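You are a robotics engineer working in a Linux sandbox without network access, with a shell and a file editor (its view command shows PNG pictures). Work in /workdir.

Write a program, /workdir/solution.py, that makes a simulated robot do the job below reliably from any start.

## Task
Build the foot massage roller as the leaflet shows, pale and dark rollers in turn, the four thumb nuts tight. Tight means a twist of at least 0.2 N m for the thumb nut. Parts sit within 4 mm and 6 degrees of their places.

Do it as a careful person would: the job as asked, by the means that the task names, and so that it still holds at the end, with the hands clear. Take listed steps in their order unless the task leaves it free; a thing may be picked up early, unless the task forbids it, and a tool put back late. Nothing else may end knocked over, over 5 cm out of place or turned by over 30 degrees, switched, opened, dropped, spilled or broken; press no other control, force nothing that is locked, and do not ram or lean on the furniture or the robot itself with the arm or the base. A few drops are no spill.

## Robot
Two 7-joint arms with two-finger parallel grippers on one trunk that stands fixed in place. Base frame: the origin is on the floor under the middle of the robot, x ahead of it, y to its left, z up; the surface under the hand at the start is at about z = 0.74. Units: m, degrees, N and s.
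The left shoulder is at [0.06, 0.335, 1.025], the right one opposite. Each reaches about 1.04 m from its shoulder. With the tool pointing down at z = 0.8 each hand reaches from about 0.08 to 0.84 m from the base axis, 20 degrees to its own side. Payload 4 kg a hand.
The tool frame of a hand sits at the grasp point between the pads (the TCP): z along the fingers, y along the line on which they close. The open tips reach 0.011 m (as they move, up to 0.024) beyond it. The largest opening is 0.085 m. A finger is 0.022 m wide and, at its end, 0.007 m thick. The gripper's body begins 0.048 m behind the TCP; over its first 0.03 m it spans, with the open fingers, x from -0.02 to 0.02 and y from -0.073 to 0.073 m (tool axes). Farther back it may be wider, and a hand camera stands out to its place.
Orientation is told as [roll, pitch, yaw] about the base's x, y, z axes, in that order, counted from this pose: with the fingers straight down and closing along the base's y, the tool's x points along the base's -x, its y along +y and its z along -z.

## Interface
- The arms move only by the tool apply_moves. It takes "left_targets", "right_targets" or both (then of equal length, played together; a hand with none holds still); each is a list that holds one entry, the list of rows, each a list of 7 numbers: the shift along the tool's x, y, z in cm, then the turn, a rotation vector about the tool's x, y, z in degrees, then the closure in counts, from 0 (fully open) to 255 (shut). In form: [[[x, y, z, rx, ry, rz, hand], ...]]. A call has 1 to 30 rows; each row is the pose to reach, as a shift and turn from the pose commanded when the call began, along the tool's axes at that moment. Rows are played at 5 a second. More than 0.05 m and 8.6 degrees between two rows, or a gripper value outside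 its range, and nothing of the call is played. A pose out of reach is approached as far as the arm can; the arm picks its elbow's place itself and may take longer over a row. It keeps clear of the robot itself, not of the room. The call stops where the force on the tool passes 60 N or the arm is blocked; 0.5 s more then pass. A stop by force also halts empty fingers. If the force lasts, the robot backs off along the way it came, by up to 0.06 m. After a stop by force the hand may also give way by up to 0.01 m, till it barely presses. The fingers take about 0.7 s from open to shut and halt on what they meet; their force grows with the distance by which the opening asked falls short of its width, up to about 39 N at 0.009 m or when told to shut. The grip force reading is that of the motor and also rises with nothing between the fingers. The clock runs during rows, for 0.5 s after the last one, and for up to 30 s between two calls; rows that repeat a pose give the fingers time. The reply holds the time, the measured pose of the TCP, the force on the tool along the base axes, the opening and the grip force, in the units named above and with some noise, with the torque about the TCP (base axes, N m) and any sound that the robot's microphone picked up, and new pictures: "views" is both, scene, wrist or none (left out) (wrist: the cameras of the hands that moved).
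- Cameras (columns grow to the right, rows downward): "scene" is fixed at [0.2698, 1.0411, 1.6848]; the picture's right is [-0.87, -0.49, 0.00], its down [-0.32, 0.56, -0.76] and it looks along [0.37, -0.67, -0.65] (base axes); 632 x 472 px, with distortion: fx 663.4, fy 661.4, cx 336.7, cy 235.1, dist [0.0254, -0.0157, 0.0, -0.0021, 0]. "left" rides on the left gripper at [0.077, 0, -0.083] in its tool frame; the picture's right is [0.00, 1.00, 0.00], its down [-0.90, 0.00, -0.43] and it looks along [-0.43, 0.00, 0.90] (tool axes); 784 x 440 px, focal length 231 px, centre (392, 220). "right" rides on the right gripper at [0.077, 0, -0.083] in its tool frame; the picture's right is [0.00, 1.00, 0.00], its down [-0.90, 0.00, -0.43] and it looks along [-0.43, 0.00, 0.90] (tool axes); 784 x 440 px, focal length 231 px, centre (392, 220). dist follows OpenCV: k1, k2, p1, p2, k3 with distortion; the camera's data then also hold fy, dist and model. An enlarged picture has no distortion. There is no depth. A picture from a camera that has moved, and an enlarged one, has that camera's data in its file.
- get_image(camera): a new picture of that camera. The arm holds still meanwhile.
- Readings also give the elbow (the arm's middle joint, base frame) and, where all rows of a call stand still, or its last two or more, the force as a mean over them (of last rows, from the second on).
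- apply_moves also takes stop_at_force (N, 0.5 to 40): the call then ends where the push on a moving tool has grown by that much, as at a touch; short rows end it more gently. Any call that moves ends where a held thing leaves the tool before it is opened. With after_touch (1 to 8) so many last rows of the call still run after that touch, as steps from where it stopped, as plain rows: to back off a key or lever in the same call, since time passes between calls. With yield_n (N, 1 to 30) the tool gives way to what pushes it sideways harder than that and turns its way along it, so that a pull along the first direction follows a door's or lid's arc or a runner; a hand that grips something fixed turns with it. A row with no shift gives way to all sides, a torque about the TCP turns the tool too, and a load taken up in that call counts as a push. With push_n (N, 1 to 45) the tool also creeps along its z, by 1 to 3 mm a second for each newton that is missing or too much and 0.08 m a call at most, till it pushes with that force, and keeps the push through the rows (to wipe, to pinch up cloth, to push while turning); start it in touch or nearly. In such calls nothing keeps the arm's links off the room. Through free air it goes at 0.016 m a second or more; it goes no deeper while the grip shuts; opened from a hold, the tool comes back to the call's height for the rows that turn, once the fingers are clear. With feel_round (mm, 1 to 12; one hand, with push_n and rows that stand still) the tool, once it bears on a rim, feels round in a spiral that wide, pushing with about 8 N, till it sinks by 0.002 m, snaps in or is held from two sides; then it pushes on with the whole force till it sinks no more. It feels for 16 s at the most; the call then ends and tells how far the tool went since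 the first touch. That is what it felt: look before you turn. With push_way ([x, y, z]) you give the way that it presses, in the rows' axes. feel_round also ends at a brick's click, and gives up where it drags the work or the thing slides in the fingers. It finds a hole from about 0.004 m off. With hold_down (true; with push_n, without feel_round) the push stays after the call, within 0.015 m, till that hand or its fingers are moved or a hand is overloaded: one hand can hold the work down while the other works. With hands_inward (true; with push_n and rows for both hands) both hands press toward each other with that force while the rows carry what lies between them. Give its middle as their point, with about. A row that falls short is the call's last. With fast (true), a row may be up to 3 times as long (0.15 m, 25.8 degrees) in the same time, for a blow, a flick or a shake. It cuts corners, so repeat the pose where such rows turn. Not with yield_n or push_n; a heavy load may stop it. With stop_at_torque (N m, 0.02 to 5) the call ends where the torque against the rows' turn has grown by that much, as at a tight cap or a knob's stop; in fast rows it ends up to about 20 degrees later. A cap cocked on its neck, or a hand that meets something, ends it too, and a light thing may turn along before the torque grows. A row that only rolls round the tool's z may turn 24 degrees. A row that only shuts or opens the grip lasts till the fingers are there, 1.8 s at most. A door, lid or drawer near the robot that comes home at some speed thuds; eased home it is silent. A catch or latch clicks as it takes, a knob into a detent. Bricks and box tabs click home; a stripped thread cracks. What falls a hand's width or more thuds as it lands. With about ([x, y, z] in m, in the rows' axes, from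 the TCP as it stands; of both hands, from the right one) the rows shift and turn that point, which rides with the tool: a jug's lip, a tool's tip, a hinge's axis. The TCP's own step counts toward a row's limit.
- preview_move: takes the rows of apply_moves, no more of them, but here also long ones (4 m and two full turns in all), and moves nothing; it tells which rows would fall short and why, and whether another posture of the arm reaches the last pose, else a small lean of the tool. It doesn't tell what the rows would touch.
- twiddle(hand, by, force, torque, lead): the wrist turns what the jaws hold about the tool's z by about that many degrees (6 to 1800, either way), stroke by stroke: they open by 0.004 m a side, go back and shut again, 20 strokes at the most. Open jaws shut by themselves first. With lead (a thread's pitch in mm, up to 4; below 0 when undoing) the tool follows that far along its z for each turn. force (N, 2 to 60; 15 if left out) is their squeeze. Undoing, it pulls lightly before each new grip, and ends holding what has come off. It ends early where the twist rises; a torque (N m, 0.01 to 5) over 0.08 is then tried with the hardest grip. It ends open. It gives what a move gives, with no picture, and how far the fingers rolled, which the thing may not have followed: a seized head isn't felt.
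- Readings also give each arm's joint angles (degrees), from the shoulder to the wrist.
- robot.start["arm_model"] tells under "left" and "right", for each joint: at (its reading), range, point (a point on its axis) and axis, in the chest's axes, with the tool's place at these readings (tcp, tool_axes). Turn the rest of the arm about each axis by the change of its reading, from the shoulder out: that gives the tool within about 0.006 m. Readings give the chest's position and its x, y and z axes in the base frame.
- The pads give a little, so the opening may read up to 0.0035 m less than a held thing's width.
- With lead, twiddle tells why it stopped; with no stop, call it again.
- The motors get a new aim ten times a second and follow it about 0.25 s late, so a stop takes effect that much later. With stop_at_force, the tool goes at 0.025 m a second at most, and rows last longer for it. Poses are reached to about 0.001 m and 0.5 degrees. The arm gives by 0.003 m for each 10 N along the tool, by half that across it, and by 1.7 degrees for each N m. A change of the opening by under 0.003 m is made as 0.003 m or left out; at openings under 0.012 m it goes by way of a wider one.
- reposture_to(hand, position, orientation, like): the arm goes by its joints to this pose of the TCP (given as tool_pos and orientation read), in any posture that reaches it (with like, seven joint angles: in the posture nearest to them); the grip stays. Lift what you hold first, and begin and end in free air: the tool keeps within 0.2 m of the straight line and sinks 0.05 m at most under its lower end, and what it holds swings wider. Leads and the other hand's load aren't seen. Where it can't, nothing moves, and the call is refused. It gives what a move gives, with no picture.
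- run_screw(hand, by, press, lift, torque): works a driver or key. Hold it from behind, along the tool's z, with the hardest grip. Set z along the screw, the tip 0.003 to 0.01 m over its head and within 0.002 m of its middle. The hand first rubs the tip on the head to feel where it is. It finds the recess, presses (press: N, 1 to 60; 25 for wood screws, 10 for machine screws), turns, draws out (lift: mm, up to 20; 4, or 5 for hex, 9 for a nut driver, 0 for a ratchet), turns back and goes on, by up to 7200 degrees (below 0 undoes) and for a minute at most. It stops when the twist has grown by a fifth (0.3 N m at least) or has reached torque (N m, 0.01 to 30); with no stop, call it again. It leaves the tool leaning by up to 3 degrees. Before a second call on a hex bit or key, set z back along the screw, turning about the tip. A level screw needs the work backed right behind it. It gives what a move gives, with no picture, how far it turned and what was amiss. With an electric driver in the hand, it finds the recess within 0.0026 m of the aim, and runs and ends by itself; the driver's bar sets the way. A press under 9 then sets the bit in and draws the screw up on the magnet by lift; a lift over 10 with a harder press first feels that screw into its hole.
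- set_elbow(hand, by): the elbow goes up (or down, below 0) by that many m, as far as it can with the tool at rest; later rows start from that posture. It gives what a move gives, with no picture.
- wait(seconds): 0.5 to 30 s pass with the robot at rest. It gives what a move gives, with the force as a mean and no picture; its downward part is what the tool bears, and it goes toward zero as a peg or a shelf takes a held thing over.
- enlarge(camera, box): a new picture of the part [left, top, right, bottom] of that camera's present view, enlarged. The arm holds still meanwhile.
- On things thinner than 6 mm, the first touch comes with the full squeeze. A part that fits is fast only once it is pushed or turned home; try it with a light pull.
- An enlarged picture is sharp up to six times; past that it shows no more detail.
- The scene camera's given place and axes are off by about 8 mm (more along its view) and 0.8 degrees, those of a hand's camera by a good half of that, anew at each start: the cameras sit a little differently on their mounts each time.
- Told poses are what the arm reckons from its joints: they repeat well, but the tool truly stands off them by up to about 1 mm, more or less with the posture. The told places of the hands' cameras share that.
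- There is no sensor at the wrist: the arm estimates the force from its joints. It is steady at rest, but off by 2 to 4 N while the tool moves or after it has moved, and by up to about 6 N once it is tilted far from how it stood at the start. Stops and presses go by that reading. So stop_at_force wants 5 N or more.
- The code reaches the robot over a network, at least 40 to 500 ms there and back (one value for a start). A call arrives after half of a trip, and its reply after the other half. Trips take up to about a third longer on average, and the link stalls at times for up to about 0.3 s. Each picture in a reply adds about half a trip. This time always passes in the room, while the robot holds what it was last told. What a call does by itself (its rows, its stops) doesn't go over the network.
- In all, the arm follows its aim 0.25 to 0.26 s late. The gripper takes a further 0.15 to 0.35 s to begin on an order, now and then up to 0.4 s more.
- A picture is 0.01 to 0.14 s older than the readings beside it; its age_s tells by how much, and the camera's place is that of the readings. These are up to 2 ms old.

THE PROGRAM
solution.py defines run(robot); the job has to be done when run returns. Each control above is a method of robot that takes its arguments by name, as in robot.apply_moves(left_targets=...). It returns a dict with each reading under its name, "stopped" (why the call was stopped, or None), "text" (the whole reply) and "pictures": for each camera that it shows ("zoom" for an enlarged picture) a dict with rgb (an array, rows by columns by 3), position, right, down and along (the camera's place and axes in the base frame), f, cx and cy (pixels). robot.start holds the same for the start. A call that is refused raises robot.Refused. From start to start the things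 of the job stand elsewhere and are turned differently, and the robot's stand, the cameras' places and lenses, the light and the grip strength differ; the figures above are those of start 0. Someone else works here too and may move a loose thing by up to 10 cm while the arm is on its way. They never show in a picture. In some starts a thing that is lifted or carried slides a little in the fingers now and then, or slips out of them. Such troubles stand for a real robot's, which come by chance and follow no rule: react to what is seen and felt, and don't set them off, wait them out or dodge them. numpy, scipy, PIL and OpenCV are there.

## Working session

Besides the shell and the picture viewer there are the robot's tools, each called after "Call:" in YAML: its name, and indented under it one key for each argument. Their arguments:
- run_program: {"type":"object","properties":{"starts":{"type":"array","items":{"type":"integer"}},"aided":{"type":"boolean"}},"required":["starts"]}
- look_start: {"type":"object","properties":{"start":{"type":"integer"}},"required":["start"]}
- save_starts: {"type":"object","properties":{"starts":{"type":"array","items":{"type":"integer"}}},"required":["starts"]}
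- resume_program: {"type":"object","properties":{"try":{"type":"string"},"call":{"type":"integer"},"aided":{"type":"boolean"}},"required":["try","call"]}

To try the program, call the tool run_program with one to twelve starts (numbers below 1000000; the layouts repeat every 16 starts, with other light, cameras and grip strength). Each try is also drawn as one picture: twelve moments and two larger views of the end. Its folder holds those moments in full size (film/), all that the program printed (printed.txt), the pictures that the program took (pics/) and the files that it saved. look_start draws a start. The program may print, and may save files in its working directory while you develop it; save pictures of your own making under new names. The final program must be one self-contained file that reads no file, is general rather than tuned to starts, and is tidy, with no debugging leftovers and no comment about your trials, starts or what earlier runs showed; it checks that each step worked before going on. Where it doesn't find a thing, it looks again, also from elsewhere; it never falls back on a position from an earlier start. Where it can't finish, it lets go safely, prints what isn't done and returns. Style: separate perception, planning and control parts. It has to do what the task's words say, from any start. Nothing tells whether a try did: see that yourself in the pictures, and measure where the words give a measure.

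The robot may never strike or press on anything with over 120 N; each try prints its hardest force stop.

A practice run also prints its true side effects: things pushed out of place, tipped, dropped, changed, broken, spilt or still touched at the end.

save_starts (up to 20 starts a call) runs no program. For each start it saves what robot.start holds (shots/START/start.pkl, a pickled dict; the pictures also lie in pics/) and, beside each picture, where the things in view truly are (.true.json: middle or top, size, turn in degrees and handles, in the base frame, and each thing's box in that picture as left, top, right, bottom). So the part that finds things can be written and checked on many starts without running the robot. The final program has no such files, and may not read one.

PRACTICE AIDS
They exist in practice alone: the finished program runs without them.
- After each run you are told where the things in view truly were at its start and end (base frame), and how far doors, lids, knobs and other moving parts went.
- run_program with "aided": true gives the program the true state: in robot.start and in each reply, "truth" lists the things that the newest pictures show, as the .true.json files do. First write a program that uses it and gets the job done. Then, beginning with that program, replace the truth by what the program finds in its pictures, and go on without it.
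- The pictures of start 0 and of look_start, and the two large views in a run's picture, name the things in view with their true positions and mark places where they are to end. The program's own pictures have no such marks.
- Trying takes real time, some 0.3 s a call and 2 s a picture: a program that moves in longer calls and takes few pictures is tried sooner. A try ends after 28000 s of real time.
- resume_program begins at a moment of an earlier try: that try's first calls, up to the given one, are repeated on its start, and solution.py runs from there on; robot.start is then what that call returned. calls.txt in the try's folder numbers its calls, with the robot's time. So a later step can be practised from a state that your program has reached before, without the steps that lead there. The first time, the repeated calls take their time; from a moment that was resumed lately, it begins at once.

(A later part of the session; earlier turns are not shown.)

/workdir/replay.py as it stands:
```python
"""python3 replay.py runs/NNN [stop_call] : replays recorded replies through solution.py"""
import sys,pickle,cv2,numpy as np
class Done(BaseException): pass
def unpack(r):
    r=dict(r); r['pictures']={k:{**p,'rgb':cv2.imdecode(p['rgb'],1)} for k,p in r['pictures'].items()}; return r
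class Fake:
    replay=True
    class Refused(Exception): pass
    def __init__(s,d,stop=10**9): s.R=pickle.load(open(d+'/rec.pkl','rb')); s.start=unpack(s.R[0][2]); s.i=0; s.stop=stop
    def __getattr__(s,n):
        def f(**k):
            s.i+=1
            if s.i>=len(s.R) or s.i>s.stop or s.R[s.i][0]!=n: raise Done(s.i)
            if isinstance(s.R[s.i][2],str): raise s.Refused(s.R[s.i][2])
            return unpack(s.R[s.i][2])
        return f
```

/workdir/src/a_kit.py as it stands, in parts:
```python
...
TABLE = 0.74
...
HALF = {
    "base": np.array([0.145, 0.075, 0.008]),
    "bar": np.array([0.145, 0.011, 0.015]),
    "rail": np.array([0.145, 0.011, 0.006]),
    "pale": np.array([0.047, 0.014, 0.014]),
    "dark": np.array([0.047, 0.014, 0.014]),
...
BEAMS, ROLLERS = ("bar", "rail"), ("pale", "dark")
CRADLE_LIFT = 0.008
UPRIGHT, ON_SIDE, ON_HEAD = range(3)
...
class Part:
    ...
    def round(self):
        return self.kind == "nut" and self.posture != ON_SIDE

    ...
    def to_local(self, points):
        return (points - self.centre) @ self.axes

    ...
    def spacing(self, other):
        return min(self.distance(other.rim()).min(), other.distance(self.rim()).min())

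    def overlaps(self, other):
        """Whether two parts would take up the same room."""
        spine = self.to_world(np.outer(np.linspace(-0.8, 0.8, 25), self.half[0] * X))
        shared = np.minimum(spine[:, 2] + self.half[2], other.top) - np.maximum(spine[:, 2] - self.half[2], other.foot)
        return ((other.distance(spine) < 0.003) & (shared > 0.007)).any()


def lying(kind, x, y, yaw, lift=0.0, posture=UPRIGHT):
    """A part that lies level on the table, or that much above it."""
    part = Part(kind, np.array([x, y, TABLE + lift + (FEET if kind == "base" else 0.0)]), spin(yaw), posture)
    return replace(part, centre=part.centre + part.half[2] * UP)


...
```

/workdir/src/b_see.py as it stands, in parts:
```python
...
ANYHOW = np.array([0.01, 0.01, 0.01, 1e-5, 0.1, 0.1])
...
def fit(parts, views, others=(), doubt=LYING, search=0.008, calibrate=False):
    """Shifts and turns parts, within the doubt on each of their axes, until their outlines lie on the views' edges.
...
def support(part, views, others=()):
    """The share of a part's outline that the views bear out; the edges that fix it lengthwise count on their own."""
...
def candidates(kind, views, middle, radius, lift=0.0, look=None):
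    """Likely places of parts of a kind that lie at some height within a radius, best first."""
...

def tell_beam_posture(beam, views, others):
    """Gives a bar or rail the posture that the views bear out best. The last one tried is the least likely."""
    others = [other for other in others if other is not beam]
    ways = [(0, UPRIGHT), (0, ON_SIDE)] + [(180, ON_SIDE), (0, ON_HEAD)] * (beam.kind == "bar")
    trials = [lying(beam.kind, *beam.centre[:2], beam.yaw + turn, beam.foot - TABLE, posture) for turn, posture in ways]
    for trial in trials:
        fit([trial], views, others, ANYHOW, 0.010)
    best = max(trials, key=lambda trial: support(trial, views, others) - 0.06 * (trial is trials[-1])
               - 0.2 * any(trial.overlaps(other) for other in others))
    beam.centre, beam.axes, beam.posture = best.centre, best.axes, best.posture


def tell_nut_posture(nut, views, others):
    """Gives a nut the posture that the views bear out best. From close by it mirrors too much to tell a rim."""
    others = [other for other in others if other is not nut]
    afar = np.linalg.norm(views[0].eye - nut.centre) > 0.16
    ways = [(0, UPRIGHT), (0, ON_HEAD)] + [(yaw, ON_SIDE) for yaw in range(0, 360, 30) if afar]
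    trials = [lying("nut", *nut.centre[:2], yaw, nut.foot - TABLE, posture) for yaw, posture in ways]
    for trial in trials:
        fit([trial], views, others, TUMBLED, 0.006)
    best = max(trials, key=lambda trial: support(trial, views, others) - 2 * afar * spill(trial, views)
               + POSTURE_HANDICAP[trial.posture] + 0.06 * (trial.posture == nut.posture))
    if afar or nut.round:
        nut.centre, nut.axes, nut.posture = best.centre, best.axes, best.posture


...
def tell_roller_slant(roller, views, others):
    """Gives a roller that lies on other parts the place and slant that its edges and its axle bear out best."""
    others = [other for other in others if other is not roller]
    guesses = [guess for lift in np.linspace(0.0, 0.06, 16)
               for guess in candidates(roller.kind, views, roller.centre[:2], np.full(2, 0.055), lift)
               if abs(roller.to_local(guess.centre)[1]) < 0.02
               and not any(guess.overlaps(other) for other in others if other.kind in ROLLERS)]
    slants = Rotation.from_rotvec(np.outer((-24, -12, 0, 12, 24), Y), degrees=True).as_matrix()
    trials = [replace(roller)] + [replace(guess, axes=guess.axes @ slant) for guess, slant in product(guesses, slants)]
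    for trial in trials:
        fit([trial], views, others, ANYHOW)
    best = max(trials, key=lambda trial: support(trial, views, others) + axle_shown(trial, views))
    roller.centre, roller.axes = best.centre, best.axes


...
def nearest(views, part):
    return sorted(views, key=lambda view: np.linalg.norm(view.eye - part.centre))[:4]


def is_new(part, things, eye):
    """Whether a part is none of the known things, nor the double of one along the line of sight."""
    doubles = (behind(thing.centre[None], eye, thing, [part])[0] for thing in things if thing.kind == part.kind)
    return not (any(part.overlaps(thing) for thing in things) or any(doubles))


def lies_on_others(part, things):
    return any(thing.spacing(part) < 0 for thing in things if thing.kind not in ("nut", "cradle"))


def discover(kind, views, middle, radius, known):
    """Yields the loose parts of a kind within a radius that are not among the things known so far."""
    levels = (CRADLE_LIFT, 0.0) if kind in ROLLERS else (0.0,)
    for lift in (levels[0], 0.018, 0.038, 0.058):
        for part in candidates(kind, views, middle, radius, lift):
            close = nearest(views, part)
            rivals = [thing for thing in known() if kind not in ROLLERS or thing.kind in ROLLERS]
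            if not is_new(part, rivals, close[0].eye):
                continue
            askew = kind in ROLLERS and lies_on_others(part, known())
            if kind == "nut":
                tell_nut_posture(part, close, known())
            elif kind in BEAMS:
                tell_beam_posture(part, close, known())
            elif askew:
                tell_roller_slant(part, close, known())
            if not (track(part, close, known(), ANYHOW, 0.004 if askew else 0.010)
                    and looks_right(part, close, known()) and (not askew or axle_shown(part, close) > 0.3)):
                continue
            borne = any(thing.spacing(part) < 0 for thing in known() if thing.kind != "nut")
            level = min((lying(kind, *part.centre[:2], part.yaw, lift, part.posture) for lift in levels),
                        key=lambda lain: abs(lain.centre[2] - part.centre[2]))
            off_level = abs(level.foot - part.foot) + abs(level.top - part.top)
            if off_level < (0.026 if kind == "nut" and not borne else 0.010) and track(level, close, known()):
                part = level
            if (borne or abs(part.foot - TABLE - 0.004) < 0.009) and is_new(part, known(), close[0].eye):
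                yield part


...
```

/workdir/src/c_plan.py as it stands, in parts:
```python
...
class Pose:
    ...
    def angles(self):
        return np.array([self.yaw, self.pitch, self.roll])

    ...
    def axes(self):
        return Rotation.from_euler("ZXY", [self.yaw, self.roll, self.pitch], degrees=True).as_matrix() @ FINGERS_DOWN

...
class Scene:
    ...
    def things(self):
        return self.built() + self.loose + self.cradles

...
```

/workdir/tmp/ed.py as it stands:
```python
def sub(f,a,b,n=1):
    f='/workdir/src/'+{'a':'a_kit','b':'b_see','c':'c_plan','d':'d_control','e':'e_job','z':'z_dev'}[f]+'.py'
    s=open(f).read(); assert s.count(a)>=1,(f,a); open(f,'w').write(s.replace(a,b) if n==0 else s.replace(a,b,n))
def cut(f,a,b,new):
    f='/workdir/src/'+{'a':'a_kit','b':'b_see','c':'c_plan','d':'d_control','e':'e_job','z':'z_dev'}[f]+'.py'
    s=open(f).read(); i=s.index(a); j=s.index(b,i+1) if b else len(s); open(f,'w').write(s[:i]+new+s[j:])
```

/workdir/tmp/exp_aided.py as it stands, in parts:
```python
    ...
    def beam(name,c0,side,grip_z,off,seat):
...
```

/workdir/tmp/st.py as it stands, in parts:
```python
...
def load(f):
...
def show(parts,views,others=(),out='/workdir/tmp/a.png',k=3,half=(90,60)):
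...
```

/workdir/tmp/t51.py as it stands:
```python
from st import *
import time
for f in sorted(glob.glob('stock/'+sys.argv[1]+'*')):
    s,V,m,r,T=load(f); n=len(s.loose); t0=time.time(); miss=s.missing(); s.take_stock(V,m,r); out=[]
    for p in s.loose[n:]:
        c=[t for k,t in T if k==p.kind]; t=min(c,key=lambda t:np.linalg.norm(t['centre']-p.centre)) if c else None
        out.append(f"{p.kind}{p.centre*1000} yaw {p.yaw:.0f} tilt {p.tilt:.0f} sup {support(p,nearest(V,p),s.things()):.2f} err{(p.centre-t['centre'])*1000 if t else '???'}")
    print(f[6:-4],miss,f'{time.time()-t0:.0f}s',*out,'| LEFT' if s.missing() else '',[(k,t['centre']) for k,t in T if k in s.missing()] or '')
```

```bash
cd /workdir; cat tmp/grab.py; grep -v -E "follow_base|inspect|settle|find_base" runs/046_start208/log.txt | awk '/DROPPED near/{f=1} f' | cut -c1-170 | head -20; grep -v -E "follow_base|inspect|settle|find_base" runs/046_start211/log.txt | awk '/DROPPED near/{f=1} f' | cut -c1-170 | head -70
```

```text
"""grab.py run... : replays a run with its own program and stores each take_stock call (scene, views, truth) in tmp/stock/"""
import sys,io,contextlib,os,copy; sys.path.insert(0,'/workdir')
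from replay import *
os.makedirs('/workdir/tmp/stock',exist_ok=True)
for run in sys.argv[1:]:
    G={'__name__':'sol'}; exec(open(f'/workdir/runs/{run}/solution.py').read(),G)
    f0=G['Scene'].take_stock; v0=G['View'].__init__; truths={}
    def init(s,camera,picture,eye,gripper):
        v0(s,camera,picture,eye,gripper); s.raw=(dict(picture,rgb=cv2.imencode('.png',picture['rgb'])[1]),eye,gripper); s.truth=G['NOW']['truth']
    G['View'].__init__=init
    def g(s,views,middle,radius):
        if s.room is not None and s.missing():
            P=lambda p:copy.deepcopy(dict(vars(p)))
            pickle.dump(dict(base=P(s.base),filled=[x.name for x in s.filled],loose=[P(p) for p in s.loose],cradles=[P(p) for p in s.cradles],room=s.room,middle=middle,radius=radius,
                views=[(copy.deepcopy(vars(v.camera)),*v.raw) for v in views],truth=[t for v in views for t in v.truth]),open(f'/workdir/tmp/stock/{run}_{G["NOW"]["n"]}.pkl','wb'))
        f0(s,views,middle,radius)
    G['Scene'].take_stock=g
    with contextlib.redirect_stdout(io.StringIO()): G['run'](Fake('/workdir/runs/'+run))
#813 t1426 DROPPED near rail 9 15
#814 t1427 recover the rail part slipped out
#820 t1437   review nut ok [545.3  76.  747. ] tilt 0.0 sup 0.97 moved [-0. -0. -0.] px 0.0 err[ 0.3  1.  -0. ] dyaw 0.0 truetilt 0
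#820 t1437   review nut ok [540.4 150.6 747. ] tilt 0.0 sup 1.00 moved [-0. -0. -0.] px 0.0 err[ 0.4  0.6 -0. ] dyaw 0.0 truetilt 0
#820 t1437   review nut ok [543.   10.8 747. ] tilt 0.0 sup 0.94 moved [-0. -0. -0.] px 0.0 err[ 1.   0.8 -0. ] dyaw 0.0 truetilt 0
#820 t1437   review nut ok [541.3 -50.1 747. ] tilt 0.0 sup 0.97 moved [ 0.  0. -0.] px 0.0 err[ 1.3  0.9 -0. ] dyaw 0.0 truetilt 0
#820 t1437 survey
#829 t1462   review nut ok [545.4  75.9 747. ] tilt 0.0 sup 0.91 moved [ 0. -0. -0.] px 0.0 err[ 0.4  0.9 -0. ] dyaw 0.0 truetilt 0
#829 t1462   review nut ok [540.2 150.9 747. ] tilt 0.0 sup 0.90 moved [ 0.  0. -0.] px 0.0 err[ 0.2  0.9 -0. ] dyaw 0.0 truetilt 0
#829 t1462   review nut ok [542.5  10.3 747. ] tilt 0.0 sup 0.95 moved [-0.1 -0.  -0. ] px 0.1 err[ 0.5  0.3 -0. ] dyaw 0.0 truetilt 0
#829 t1462   review nut ok [540.4 -51.  747. ] tilt 0.0 sup 0.98 moved [-0.2 -0.1 -0. ] px 0.1 err[ 0.4  0.  -0. ] dyaw 0.0 truetilt 0
#849 t1528    bar posture 0 -> 1 [509.3 -21.5 804.8] 25 err[-201.7  -80.5   10.8] dyaw -65.0 truetilt 0
#849 t1528 fill near rail
#853 t1548 recover no rail part is at hand
#853 t1548 survey
#862 t1567   review nut ok [545.1  76.1 747. ] tilt 0.0 sup 0.91 moved [-0.  0.  0.] px 0.0 err[ 0.1  1.1 -0. ] dyaw 0.0 truetilt 0
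#862 t1567   review nut ok [540.  150.9 747. ] tilt 0.0 sup 0.91 moved [-0. -0.  0.] px 0.0 err[ 0.   0.9 -0. ] dyaw 0.0 truetilt 0
#862 t1567   review nut ok [542.   10.6 747. ] tilt 0.0 sup 1.00 moved [-0. -0. -0.] px 0.0 err[-0.   0.6 -0. ] dyaw 0.0 truetilt 0
#862 t1567   review nut ok [539.9 -50.8 747. ] tilt 0.0 sup 1.00 moved [ 0.  0. -0.] px 0.0 err[-0.1  0.2 -0. ] dyaw 0.0 truetilt 0
#872 t1600    bar posture 0 -> 1 [595.9 266.3 768.2] -50 err[-31.1  47.3 -16.8] dyaw 5.6 truetilt 162
#291 t697 DROPPED near rail 11 15
#292 t698 recover the rail part slipped out
#298 t711   review nut ok [540.9 130.2 747. ] tilt 0.0 sup 0.99 moved [ 0.  0. -0.] px 0.0 err[-0.1  0.2 -0. ] dyaw 0.0 truetilt 0
#298 t711   review nut ok [540.3  29.7 747. ] tilt 0.0 sup 0.99 moved [-0. -0. -0.] px 0.0 err[ 0.3  0.7 -0. ] dyaw 0.0 truetilt 0
#298 t711   review nut ok [541.1 -29.7 747. ] tilt 0.0 sup 1.00 moved [ 0.  0. -0.] px 0.0 err[ 0.1  0.3 -0. ] dyaw 0.0 truetilt 0
#298 t711   discover rail ok [612.9 129.  811.3] tilt 4.4 sup 0.64 moved [ 0.1  0.  -0. ] px 0.0 err[  6.9 -18.   -1.7] dyaw -0.3 truetilt 4
#298 t711 fill near rail
#301 t726 pick rail[612.9 129.  811.3] -69 Grasp(side=1, grip=Grip(pitch=25.0, rise=0.002, offset=0.022), yaw=np.float64(110.69133824346997), pitch=25.0, shift=0.0, spare
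#302 t729   pick rail FAIL [613.2 129.  811.3] tilt 4.4 sup 0.20 moved [ 0.1  0.2 -0. ] px 0.1 err[  7.2 -18.   -1.7] dyaw -0.4 truetilt 4
#303 t731   pick rail FAIL [613.3 128.9 811.3] tilt 4.4 sup 0.20 moved [0.2 0.3 0. ] px 0.4 err[  7.3 -18.1  -1.7] dyaw -0.4 truetilt 4
#304 t733     apply_m {'stop_at_force': 12} z 0.8312 F [-1.0, -0.8, -0.6] gap 0.0369 
#304 t733   pick rail FAIL [613.4 128.6 811.3] tilt 4.4 sup 0.20 moved [0.5 0.3 0. ] px 1.2 err[  7.4 -18.4  -1.7] dyaw -0.3 truetilt 4
#305 t735   pick rail FAIL [613.5 128.4 811.3] tilt 4.4 sup 0.45 moved [0.8 0.3 0. ] px 1.5 err[  7.5 -18.6  -1.7] dyaw -0.5 truetilt 4
#307 t738   check_load rail FAIL [591.4  60.2 838.9] tilt 0.6 sup 0.20 moved [-0.   0.   0.6] px 0.4 err[  0.4 -18.8   0.9] dyaw -0.1 truetilt 1
#308 t740   check_load rail FAIL [591.3  61.2 820.8] tilt 0.1 sup 0.20 moved [-0.   0.  -0.1] px 0.4 err[  0.3 -18.8  -0.2] dyaw 0.4 truetilt 0
#310 t744     apply_m {'stop_at_force': 9} z 0.8243 F [-0.6, -1.9, 0.5] gap 0.0221 stopped in row 7 (left hand): the force on the tool changed 
#311 t746     apply_m {'stop_at_force': 9} z 0.8243 F [0.7, -0.9, -0.3] gap 0.0221 stopped in row 3 (left hand): the force on the tool changed 
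#312 t750     apply_m {'push_n': 6} z 0.8241 F [-0.5, 1.8, 6.2] gap 0.0221 
#313 t768     apply_m {'push_n': 6, 'feel_round': 3} z 0.8239 F [1.0, -0.1, 2.4] gap 0.0221  the left tool went since the first touch: [-0.0001, -0.0001, -0.0003]
#314 t785     apply_m {'push_n': 6, 'feel_round': 3} z 0.8235 F [0.6, -4.6, 3.4] gap 0.0221  the left tool went since the first touch: [-0.0033, 0.0017, -0.0001]
#315 t802     apply_m {'push_n': 6, 'feel_round': 3} z 0.8236 F [-0.6, -0.4, 4.1] gap 0.0221  the left tool went since the first touch: [0.003, -0.0001, -0.0001]
#316 t819     apply_m {'push_n': 6, 'feel_round': 3} z 0.8233 F [-2.4, -3.5, 5.4] gap 0.0221  the left tool went since the first touch: [-0.0003, 0.0025, -0.0001]
#321 t829   seated rail FAIL [592.   58.9 804. ] tilt 5.1 sup 0.50 moved [ 1.7  0.7 10. ] px 0.8 err[  0.  -26.1  -3. ] dyaw 0.2 truetilt 5
#321 t829 recover the near rail does not sit in its place
#325 t840   review nut ok [540.9 130.3 747. ] tilt 0.0 sup 1.00 moved [ 0. -0.  0.] px 0.0 err[-0.1  0.3 -0. ] dyaw 0.0 truetilt 0
#325 t840   review nut ok [540.4  29.9 747. ] tilt 0.0 sup 0.96 moved [-0.  0. -0.] px 0.0 err[ 0.4  0.9 -0. ] dyaw 0.0 truetilt 0
#325 t840   review nut ok [541.1 -29.5 747. ] tilt 0.0 sup 0.98 moved [ 0.  0. -0.] px 0.0 err[ 0.1  0.5 -0. ] dyaw 0.0 truetilt 0
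#325 t840   review rail ok [591.4  65.6 805.2] tilt 5.3 sup 0.70 moved [-0.2  0.   0.1] px 0.1 err[ -0.6 -19.4  -1.8] dyaw 0.1 truetilt 5
#325 t840 fill near rail
#328 t850 pick rail[591.4  65.6 805.2] -90 Grasp(side=1, grip=Grip(pitch=25.0, rise=0.002, offset=0.022), yaw=np.float64(90.05745055441061), pitch=25.0, shift=0.0, spare=
#329 t852   pick rail FAIL [590.6  64.2 805.1] tilt 5.3 sup 0.46 moved [ 1.4 -0.8  0. ] px 1.9 err[ -1.4 -20.8  -1.9] dyaw 0.2 truetilt 5
#330 t854   pick rail ok [591.7  65.4 805.2] tilt 5.3 sup 0.80 moved [0.3 0.3 0. ] px 0.5 err[ -0.3 -19.6  -1.8] dyaw -0.1 truetilt 5
#331 t857     apply_m {'stop_at_force': 12} z 0.8256 F [0.4, -1.3, -0.5] gap 0.0369 
#331 t857   pick rail ok [591.3  65.6 805.2] tilt 5.3 sup 0.68 moved [-0.2 -0.4  0. ] px 0.6 err[ -0.7 -19.4  -1.8] dyaw -0.0 truetilt 5
#335 t862   pick rail ok [590.9  65.7 805.2] tilt 5.3 sup 0.72 moved [-0.1 -0.4  0. ] px 0.6 err[ -1.1 -19.3  -1.8] dyaw 0.3 truetilt 5
#337 t866   check_load rail FAIL [591.6  61.  847. ] tilt 0.2 sup 0.20 moved [-0.   0.3 -0.1] px 0.4 err[ -0.4 -19.    0. ] dyaw 0.3 truetilt 0
#338 t868   check_load rail FAIL [591.5  59.9 820.5] tilt 0.2 sup 0.20 moved [-0.   0.3 -0.8] px 1.0 err[ -0.5 -19.1  -0.5] dyaw 0.2 truetilt 0
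#342 t874     apply_m {'stop_at_force': 9} z 0.8251 F [0.9, 0.0, 0.0] gap 0.0221 stopped in row 8 (left hand): the force on the tool changed 
#343 t876     apply_m {'stop_at_force': 9} z 0.8251 F [0.3, -1.1, -1.6] gap 0.0221 stopped in row 3 (left hand): the force on the tool changed 
#344 t881     apply_m {'push_n': 6} z 0.825 F [-0.3, -1.0, 5.8] gap 0.0221 
#345 t898     apply_m {'push_n': 6, 'feel_round': 3} z 0.8247 F [1.1, -3.0, 3.9] gap 0.0221  the left tool went since the first touch: [-0.0043, 0.0015, -0.0002]
#346 t915     apply_m {'push_n': 6, 'feel_round': 3} z 0.8246 F [-0.5, 0.1, 2.8] gap 0.0221  the left tool went since the first touch: [0.0029, -0.0005, -0.0001]
#347 t932     apply_m {'push_n': 6, 'feel_round': 3} z 0.8244 F [-0.7, -3.2, 4.5] gap 0.0221  the left tool went since the first touch: [-0.0015, 0.0029, 0.0]
#348 t950     apply_m {'push_n': 6, 'feel_round': 3} z 0.8241 F [2.2, 0.9, 2.9] gap 0.0221  the left tool went since the first touch: [0.0016, -0.0009, -0.0002]
#353 t960   seated rail ok [591.2  60.5 804.3] tilt 5.1 sup 0.55 moved [ 0.1 -0.1 10.3] px 1.5 err[  0.2 -22.5  -2.7] dyaw 0.4 truetilt 5
#353 t960 recover the near rail does not sit in its place
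#357 t970   review nut ok [540.9 130.3 747. ] tilt 0.0 sup 1.00 moved [ 0.  0. -0.] px 0.0 err[-0.1  0.3 -0. ] dyaw 0.0 truetilt 0
#357 t970   review nut ok [540.3  29.8 747. ] tilt 0.0 sup 0.95 moved [-0.  0. -0.] px 0.0 err[ 0.3  0.8 -0. ] dyaw 0.0 truetilt 0
#357 t970   review nut ok [541.1 -29.5 747. ] tilt 0.0 sup 0.95 moved [ 0. -0. -0.] px 0.0 err[ 0.1  0.5 -0. ] dyaw 0.0 truetilt 0
#357 t970   review rail ok [590.6  64.3 804.3] tilt 5.4 sup 0.74 moved [-0.1 -0.   0.1] px 0.0 err[ -0.4 -18.7  -2.7] dyaw 0.3 truetilt 5
#357 t970 fill near rail
#360 t981 pick rail[590.6  64.3 804.3] -90 Grasp(side=1, grip=Grip(pitch=25.0, rise=0.002, offset=0.022), yaw=np.float64(90.34880326127696), pitch=25.0, shift=0.0, spare=
#361 t982   pick rail ok [590.8  63.7 804.3] tilt 5.4 sup 0.87 moved [0.6 0.2 0. ] px 0.9 err[ -0.2 -19.3  -2.7] dyaw 0.2 truetilt 5
#362 t984   pick rail ok [591.1  64.5 804.4] tilt 5.4 sup 0.77 moved [-0.8  0.3  0. ] px 1.5 err[  0.1 -18.5  -2.6] dyaw 0.3 truetilt 5
#363 t986     apply_m {'stop_at_force': 12} z 0.8243 F [0.4, 0.0, -1.1] gap 0.0369 
#363 t986   pick rail ok [591.1  65.6 804.5] tilt 5.4 sup 0.83 moved [-1.1  0.   0. ] px 1.9 err[  0.1 -17.4  -2.5] dyaw 0.2 truetilt 5
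#365 t990   pick rail ok [590.9  65.1 804.4] tilt 5.4 sup 0.79 moved [ 0.5 -0.2  0. ] px 0.9 err[ -0.1 -17.9  -2.6] dyaw 0.3 truetilt 5
#367 t993   check_load rail FAIL [591.5  60.6 839.9] tilt 0.5 sup 0.20 moved [-0.   0.2  1.2] px 1.3 err[  0.5 -18.4   0.9] dyaw 0.0 truetilt 1
#368 t994   check_load rail FAIL [591.3  60.4 822.6] tilt 0.6 sup 0.20 moved [-0.   0.1  1.3] px 0.7 err[  0.3 -18.6   0.6] dyaw 0.3 truetilt 0
#369 t997     apply_m {'stop_at_force': 9} z 0.8377 F [0.6, -1.2, 0.5] gap 0.0221 stopped in row 5 (left hand): the force on the tool changed 
#370 t998     apply_m {'stop_at_force': 9} z 0.8377 F [1.1, -1.0, 0.7] gap 0.0221 stopped in row 3 (left hand): the force on the tool changed 
#371 t1003     apply_m {'push_n': 6} z 0.8376 F [0.9, -0.5, 6.4] gap 0.0221 
#372 t1009     apply_m {'push_n': 6, 'feel_round': 3} z 0.8249 F [0.1, -1.3, 0.6] gap 0.0221 stopped in row 2 (left hand): it sank and bears again, or is the left tool we
#373 t1026     apply_m {'push_n': 6, 'feel_round': 3} z 0.821 F [-7.1, 2.7, 6.9] gap 0.0221  the left tool went since the first touch: [0.0024, 0.0035, -0.004]
#378 t1036   seated rail FAIL [591.5  60.  793.4] tilt 0.7 sup 0.20 moved [ 0.6  0.1 -0.6] px 2.6 err[ -4.5 -26.   -5.6] dyaw 5.7 truetilt 18
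#378 t1036 recover the near rail does not sit in its place
#382 t1046   review nut ok [541.  130.3 747. ] tilt 0.0 sup 1.00 moved [-0.  0. -0.] px 0.0 err[ 0.   0.3 -0. ] dyaw 0.0 truetilt 0
#382 t1046   review nut ok [540.4  29.9 747. ] tilt 0.0 sup 0.96 moved [-0. -0. -0.] px 0.0 err[ 0.4  0.9 -0. ] dyaw 0.0 truetilt 0
#382 t1046   review nut ok [541.2 -29.5 747. ] tilt 0.0 sup 0.97 moved [-0.  0. -0.] px 0.0 err[ 0.2  0.5 -0. ] dyaw 0.0 truetilt 0
#382 t1046   review rail FAIL [590.1  59.9 782.2] tilt 0.0 sup 0.44 moved [ 0.9  0.5 -0.6] px 0.6 err[ -5.9 -26.1 -16.8] dyaw 6.6 truetilt 18
```

```bash
cd /workdir; (timeout 560 python3 tmp/grab.py 046_start209 &  timeout 560 python3 tmp/grab.py 046_start208 & timeout 560 python3 tmp/grab.py 046_start211 & timeout 560 python3 tmp/grab.py 046_start202; wait); ls tmp/stock | grep 046 | tr '\n' ' '; nproc
```

```text
046_start202_252.pkl 046_start202_318.pkl 046_start202_327.pkl 046_start202_337.pkl 046_start202_347.pkl 046_start202_361.pkl 046_start202_370.pkl 046_start202_380.pkl 046_start202_390.pkl 046_start202_403.pkl 046_start202_413.pkl 046_start202_423.pkl 046_start202_436.pkl 046_start202_446.pkl 046_start202_456.pkl 046_start202_470.pkl 046_start202_479.pkl 046_start202_489.pkl 046_start202_499.pkl 046_start202_512.pkl 046_start202_522.pkl 046_start202_532.pkl 046_start208_246.pkl 046_start208_332.pkl 046_start208_350.pkl 046_start208_366.pkl 046_start208_384.pkl 046_start208_402.pkl 046_start208_420.pkl 046_start208_438.pkl 046_start208_469.pkl 046_start208_487.pkl 046_start208_504.pkl 046_start208_522.pkl 046_start208_540.pkl 046_start208_558.pkl 046_start208_576.pkl 046_start208_594.pkl 046_start208_622.pkl 046_start208_640.pkl 046_start208_655.pkl 046_start208_670.pkl 046_start208_687.pkl 046_start208_702.pkl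 046_start208_720.pkl 046_start208_738.pkl 046_start208_769.pkl 046_start208_784.pkl 046_start208_802.pkl 046_start208_820.pkl 046_start208_829.pkl 046_start208_839.pkl 046_start208_849.pkl 046_start208_862.pkl 046_start208_872.pkl 046_start208_882.pkl 046_start208_895.pkl 046_start208_905.pkl 046_start208_915.pkl 046_start209_278.pkl 046_start209_324.pkl 046_start209_333.pkl 046_start209_343.pkl 046_start209_353.pkl 046_start209_366.pkl 046_start209_376.pkl 046_start209_386.pkl 046_start209_399.pkl 046_start209_409.pkl 046_start209_419.pkl 046_start209_432.pkl 046_start209_442.pkl 046_start209_452.pkl 046_start209_465.pkl 046_start209_475.pkl 046_start209_485.pkl 046_start209_49.pkl 046_start209_498.pkl 046_start209_508.pkl 046_start209_518.pkl 046_start211_254.pkl 046_start211_298.pkl 046_start211_382.pkl 2
```

```bash
cd /workdir/tmp; cat > t63.py <<'E'
from st import *
for n in sys.argv[1:]:
    s,V,m,r,T=load(f'stock/{n}.pkl'); O=s.things()
    t=[t for k,t in T if k=='rail'][0]; print(n,t['centre'],t['yaw'],t['tilt'])
    c=np.array(t['centre'])
    for lift in (0.0,0.018,0.038,0.058):
        for p in candidates('rail',V,m,r,lift):
            if np.linalg.norm((p.centre-c)[:2])>0.1: continue
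            W=nearest(V,p); sc=[]
            for sl in (-18,-9,0,9,18):
                tt=replace(p,axes=p.axes@Rotation.from_rotvec(sl*Y,degrees=True).as_matrix()); fit([tt],W,O,ANYHOW,0.010); sc.append(f"{support(tt,W,O):.2f}{tt.to_local(c)*1000}")
            print('  lift',lift,(p.centre-c)*1000,round(p.yaw),*sc)
    q=lying('rail',*c[:2],t['yaw'],c[2]-.746); show([q],nearest(V,q),O,k=2,half=(150,110))
E
python3 t63.py 046_start208_820 046_start208_829 046_start211_298 046_start209_333 046_start209_324
```

```text
046_start208_820 [0.627, 0.219, 0.785] -56.0 162
  lift 0.018 [ 17.5  -4.4 -21. ] -48 0.15[ -4.5 -11.8  24.1] 0.60[ 0.7 -3.4  6.2] 0.87[ 1.  -1.5  1.4] 0.88[ 0.9 -1.5  1.3] 0.48[-14.5  -1.8   2.1]
046_start208_829 [0.627, 0.219, 0.785] -56.0 162
  lift 0.038 [-37.1  43.   -1. ] -51 0.30[51.5 -1.4 -7.4] 0.43[52.7 -0.8  0.5] 0.31[60.6 -0.8  0.4] 0.20[71.3 -0.2  8.5] 0.20[62.6  0.  15.3]
046_start211_298 [0.606, 0.147, 0.813] -69.0 4
  lift 0.0 [ 17.3  -7.3 -67. ] -69 0.20[  3.4 -15.1  72.5] 0.35[-15.5  -6.9  44.3] 0.40[-15.4  -5.   34.1] 0.46[-51.5  -1.    9.9] 0.61[-37.8  -0.1  -0. ]
  lift 0.018 [ 14.3 -10.6 -49. ] -69 0.33[-4.2 -8.7 42.8] 0.43[-15.9  -4.5  32.3] 0.45[-27.   -1.1   8.9] 0.54[-52.4  -0.1  -0.1] 0.59[-37.3  -0.   -0.3]
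  lift 0.038 [  5.5   1.1 -29. ] -69 0.37[ 3.6 -0.9 18.8] 0.59[ 0.6 -1.   9.4] 0.94[ 0.5 -0.2  0.9] 0.97[ 0.4 -0.2  0.5] 0.97[ 0.4 -0.2  0.5]
  lift 0.058 [  6.8 -13.4  -9. ] -69 0.39[-14.2  -0.5   9.7] 0.54[-14.9   0.3  -2.6] 0.65[-19.3  -0.1   0.2] 0.62[-19.1  -0.1   0.1] 0.97[ 0.4 -0.2  0.5]
046_start209_333 [0.631, 0.234, 0.782] -57.0 17
  lift 0.038 [-14.4  28.2   2. ] -60 0.37[25.   0.7 -3.8] 0.43[24.4 -0.1 -0.8] 0.39[31.8 -0.1 -0.9] 0.45[21.4 -0.1 -0.9] 0.20[32.7 -0.1  4.5]
046_start209_324 [0.631, 0.234, 0.782] -57.0 17
  lift 0.018 [ 17.2  -8.5 -18. ] -48 0.13[-8.2 -8.  22.2] 0.23[ 2.4 -7.2 16.8] 0.84[ 0.2 -0.3  1.1] 0.61[-4.1 -0.   0.3] 0.54[-10.2  -0.1   0.4]
```

View /workdir/tmp/a.png

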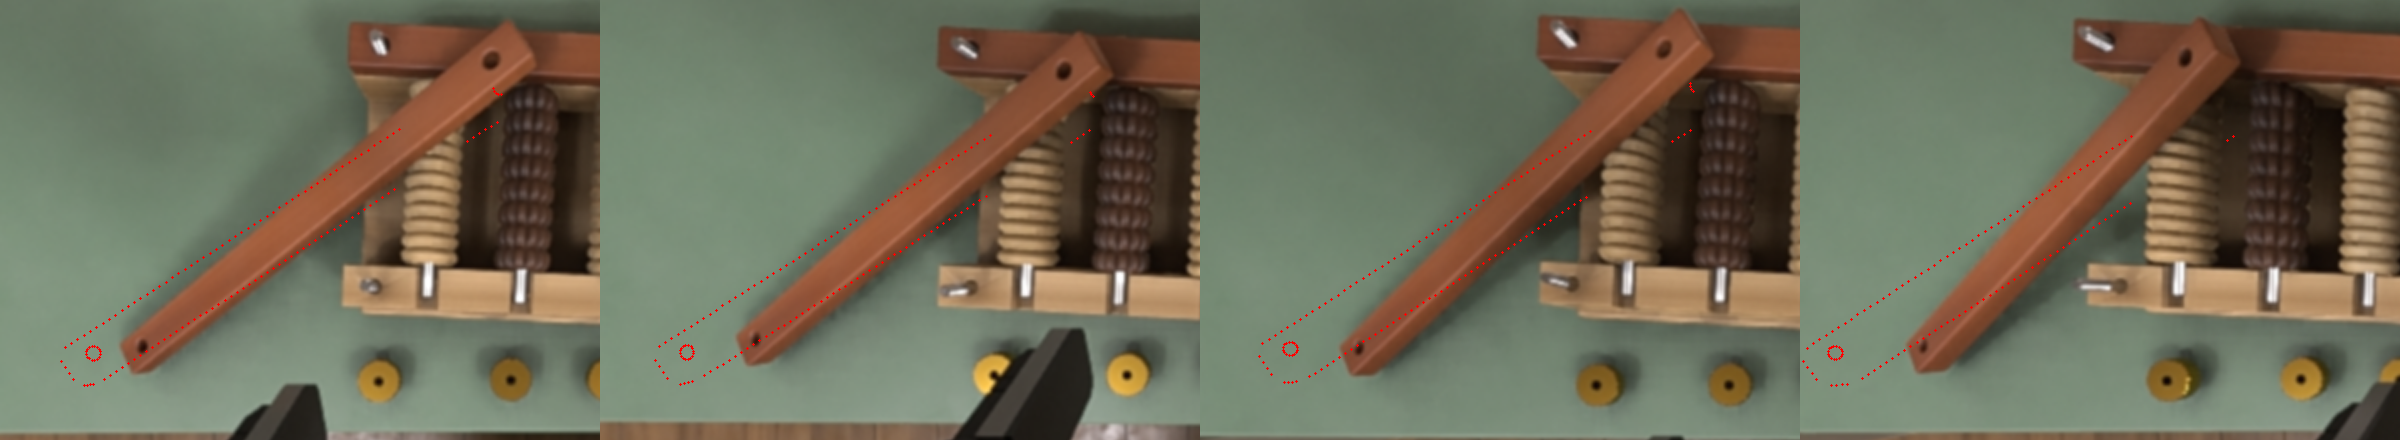

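```bash
cd /workdir/tmp; python3 - <<'E'
from ed import *
cut('b','def tell_beam_posture(','def tell_nut_posture(','''def lies_on_others(part, things):
    return any(thing.spacing(part) < 0 for thing in things if thing.kind not in ("nut", "cradle"))


def slanted(parts, angles):
    """Copies of level parts with one end raised by each of the angles."""
    slants = Rotation.from_rotvec(np.outer(angles, Y), degrees=True).as_matrix()
    return [replace(part, axes=part.axes @ slant) for part, slant in product(parts, slants)]


def tell_beam_posture(beam, views, others):
    """Gives a bar or rail the posture and slant that the views bear out best. The last posture is the least likely."""
    others = [other for other in others if other is not beam]
    ways = [(0, UPRIGHT), (0, ON_SIDE)] + [(180, ON_SIDE), (0, ON_HEAD)] * (beam.kind == "bar")
    levels = [lying(beam.kind, *beam.centre[:2], beam.yaw + turn, beam.foot - TABLE, posture) for turn, posture in ways]
    trials = slanted(levels, (0, -14, 14) if lies_on_others(beam, others) else (0,))
    for trial in trials:
        fit([trial], views, others, ANYHOW, 0.010)
    best = max(trials, key=lambda trial: support(trial, views, others) - 0.06 * (trial.posture == levels[-1].posture)
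               - 0.2 * any(trial.overlaps(other) for other in others))
    beam.centre, beam.axes, beam.posture = best.centre, best.axes, best.posture


''')
sub('b','''    slants = Rotation.from_rotvec(np.outer((-24, -12, 0, 12, 24), Y), degrees=True).as_matrix()
    trials = [replace(roller)] + [replace(guess, axes=guess.axes @ slant) for guess, slant in product(guesses, slants)]
''','''    trials = [replace(roller)] + slanted(guesses, (-24, -12, 0, 12, 24))
''')
sub('b','''def lies_on_others(part, things):
    return any(thing.spacing(part) < 0 for thing in things if thing.kind not in ("nut", "cradle"))


def discover(''','''def discover(''')
sub('b','''    levels = (CRADLE_LIFT, 0.0) if kind in ROLLERS else (0.0,)
''','''    levels = (CRADLE_LIFT, 0.0) if kind in ROLLERS else (0.0,)
    alike = ROLLERS if kind in ROLLERS else ("rail",) if kind == "rail" else HALF
''')
sub('b','''            rivals = [thing for thing in known() if kind not in ROLLERS or thing.kind in ROLLERS]
            if not is_new(part, rivals, close[0].eye):
''','''            if not is_new(part, [thing for thing in known() if thing.kind in alike], close[0].eye):
''')
E
(python3 t51.py 046_start209_3 ; python3 t51.py 046_start211;  python3 t51.py 046_start202_252;python3 t51.py 046_start208_246; python3 t51.py 046_start208_82 ) & (python3 t51.py 045 | grep rail > t51_045.txt); wait; cat t51_045.txt
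```

```text
046_start209_324 ['rail'] 3s rail[631.3 234.2 781. ] yaw -57 tilt 14 sup 0.83 err[ 0.3  0.2 -1. ]  
046_start209_333 ['rail'] 14s | LEFT [('rail', [0.631, 0.234, 0.782])]
046_start209_343 ['rail'] 14s | LEFT [('rail', [0.631, 0.234, 0.782])]
046_start209_353 ['rail'] 14s | LEFT [('rail', [0.631, 0.234, 0.782])]
046_start209_366 ['rail'] 11s rail[619.8 250.9 777.8] yaw -57 tilt 14 sup 0.55 err[-11.2  16.9  -4.2]  
046_start209_376 ['rail'] 13s | LEFT [('rail', [0.631, 0.234, 0.782])]
046_start209_386 ['rail'] 13s | LEFT [('rail', [0.631, 0.234, 0.782])]
046_start209_399 ['rail'] 13s | LEFT [('rail', [0.631, 0.234, 0.782])]
046_start211_254 ['rail'] 2s rail[750.3  89.5 780.6] yaw -60 tilt 13 sup 0.79 err[ 0.3  1.5 -1.4]  
046_start211_298 ['rail'] 3s rail[618.9 112.7 811. ] yaw -69 tilt 4 sup 0.64 err[ 12.9 -34.3  -2. ]  
046_start211_382 ['rail'] 3s rail[595.2  85.9 795.7] yaw 84 tilt 1 sup 0.72 err[-0.8 -0.1 -3.3]  
046_start202_252 ['rail'] 2s rail[759.7  59.5 780.8] yaw -61 tilt 13 sup 0.80 err[ 0.7  1.5 -1.2]  
046_start208_246 ['rail'] 1s rail[732.2 223.5 751. ] yaw -47 tilt 0 sup 1.00 err[ 0.2  1.5 -0. ]  
046_start208_820 ['rail'] 3s rail[627.9 220.4 783.4] yaw -56 tilt 15 sup 0.87 err[ 0.9  1.4 -1.6]  
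046_start208_829 ['rail'] 13s | LEFT [('rail', [0.627, 0.219, 0.785])]
045_start202_459 ['rail'] 3s rail[699.8 178.2 798.2] yaw -58 tilt 0 sup 0.98 err[ 0.8  1.2 -0.8]  
045_start202_468 ['rail'] 9s rail[699.7 177.9 797.9] yaw -58 tilt 0 sup 0.99 err[ 0.7  0.9 -1.1]  
045_start202_478 ['rail'] 10s rail[699.8 177.9 798.2] yaw -58 tilt 0 sup 0.95 err[ 0.8  0.9 -0.8]  
045_start202_488 ['rail'] 9s rail[699.3 177.7 796.4] yaw -58 tilt 0 sup 0.94 err[ 0.3  0.7 -2.6]  
045_start204_423 ['rail'] 2s rail[718.7  37.7 815.6] yaw -89 tilt 0 sup 0.91 err[-0.3  0.7 -0.4]  
045_start204_466 ['rail'] 3s rail[629.3 179.5 786.3] yaw -59 tilt 17 sup 0.79 err[-1.7  3.5 -1.7]  
045_start204_475 ['rail'] 10s rail[630.6 176.5 788.5] yaw -59 tilt 16 sup 0.78 err[-0.4  0.5  0.5]  
045_start204_512 ['rail'] 1s rail[655.9 229.9 746. ] yaw -0 tilt 0 sup 0.90 err[-1.1  0.9  0. ]  
045_start207_425 ['rail'] 3s rail[692.6  45.7 807.1] yaw -89 tilt 0 sup 0.89 err[-0.4  1.7 -0.9]  
045_start207_434 ['rail'] 6s rail[692.3  44.9 806.2] yaw -89 tilt 0 sup 0.97 err[-0.7  0.9 -1.8]  
045_start207_444 ['rail'] 6s rail[693.1  46.6 806.3] yaw -89 tilt 1 sup 0.84 err[ 0.1  2.6 -1.7]  
045_start207_454 ['rail'] 9s rail[692.1  44.8 806.5] yaw -89 tilt 0 sup 0.91 err[-0.9  0.8 -1.5]  
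045_start207_487 ['rail'] 6s rail[694.8  50.  809.2] yaw -90 tilt 1 sup 0.63 err[-1.2  1.   3.2]  
045_start208_466 ['rail'] 1s rail[742.  232.3 746. ] yaw -58 tilt 0 sup 0.98 err[ 1.   1.3 -0. ]  
045_start208_520 ['rail'] 2s rail[590.4  94.1 809.1] yaw -83 tilt 3 sup 0.98 err[ 0.4  1.1 -0.9]  
045_start209_386 ['rail'] 1s rail[749.4  91.5 781. ] yaw -60 tilt 13 sup 0.83 err[ 0.4  0.5 -1. ]  
045_start209_425 ['rail'] 2s rail[568.9  86.4 751. ] yaw -90 tilt 0 sup 0.85 err[-0.1 -0.6 -0. ]  
045_start209_434 ['rail'] 11s | LEFT [('rail', [0.569, 0.087, 0.751])]
045_start209_444 ['rail'] 3s rail[568.7  86.3 751. ] yaw -90 tilt 0 sup 0.93 err[-0.3 -0.7 -0. ]  
045_start209_454 ['rail'] 12s | LEFT [('rail', [0.569, 0.087, 0.751])]
```

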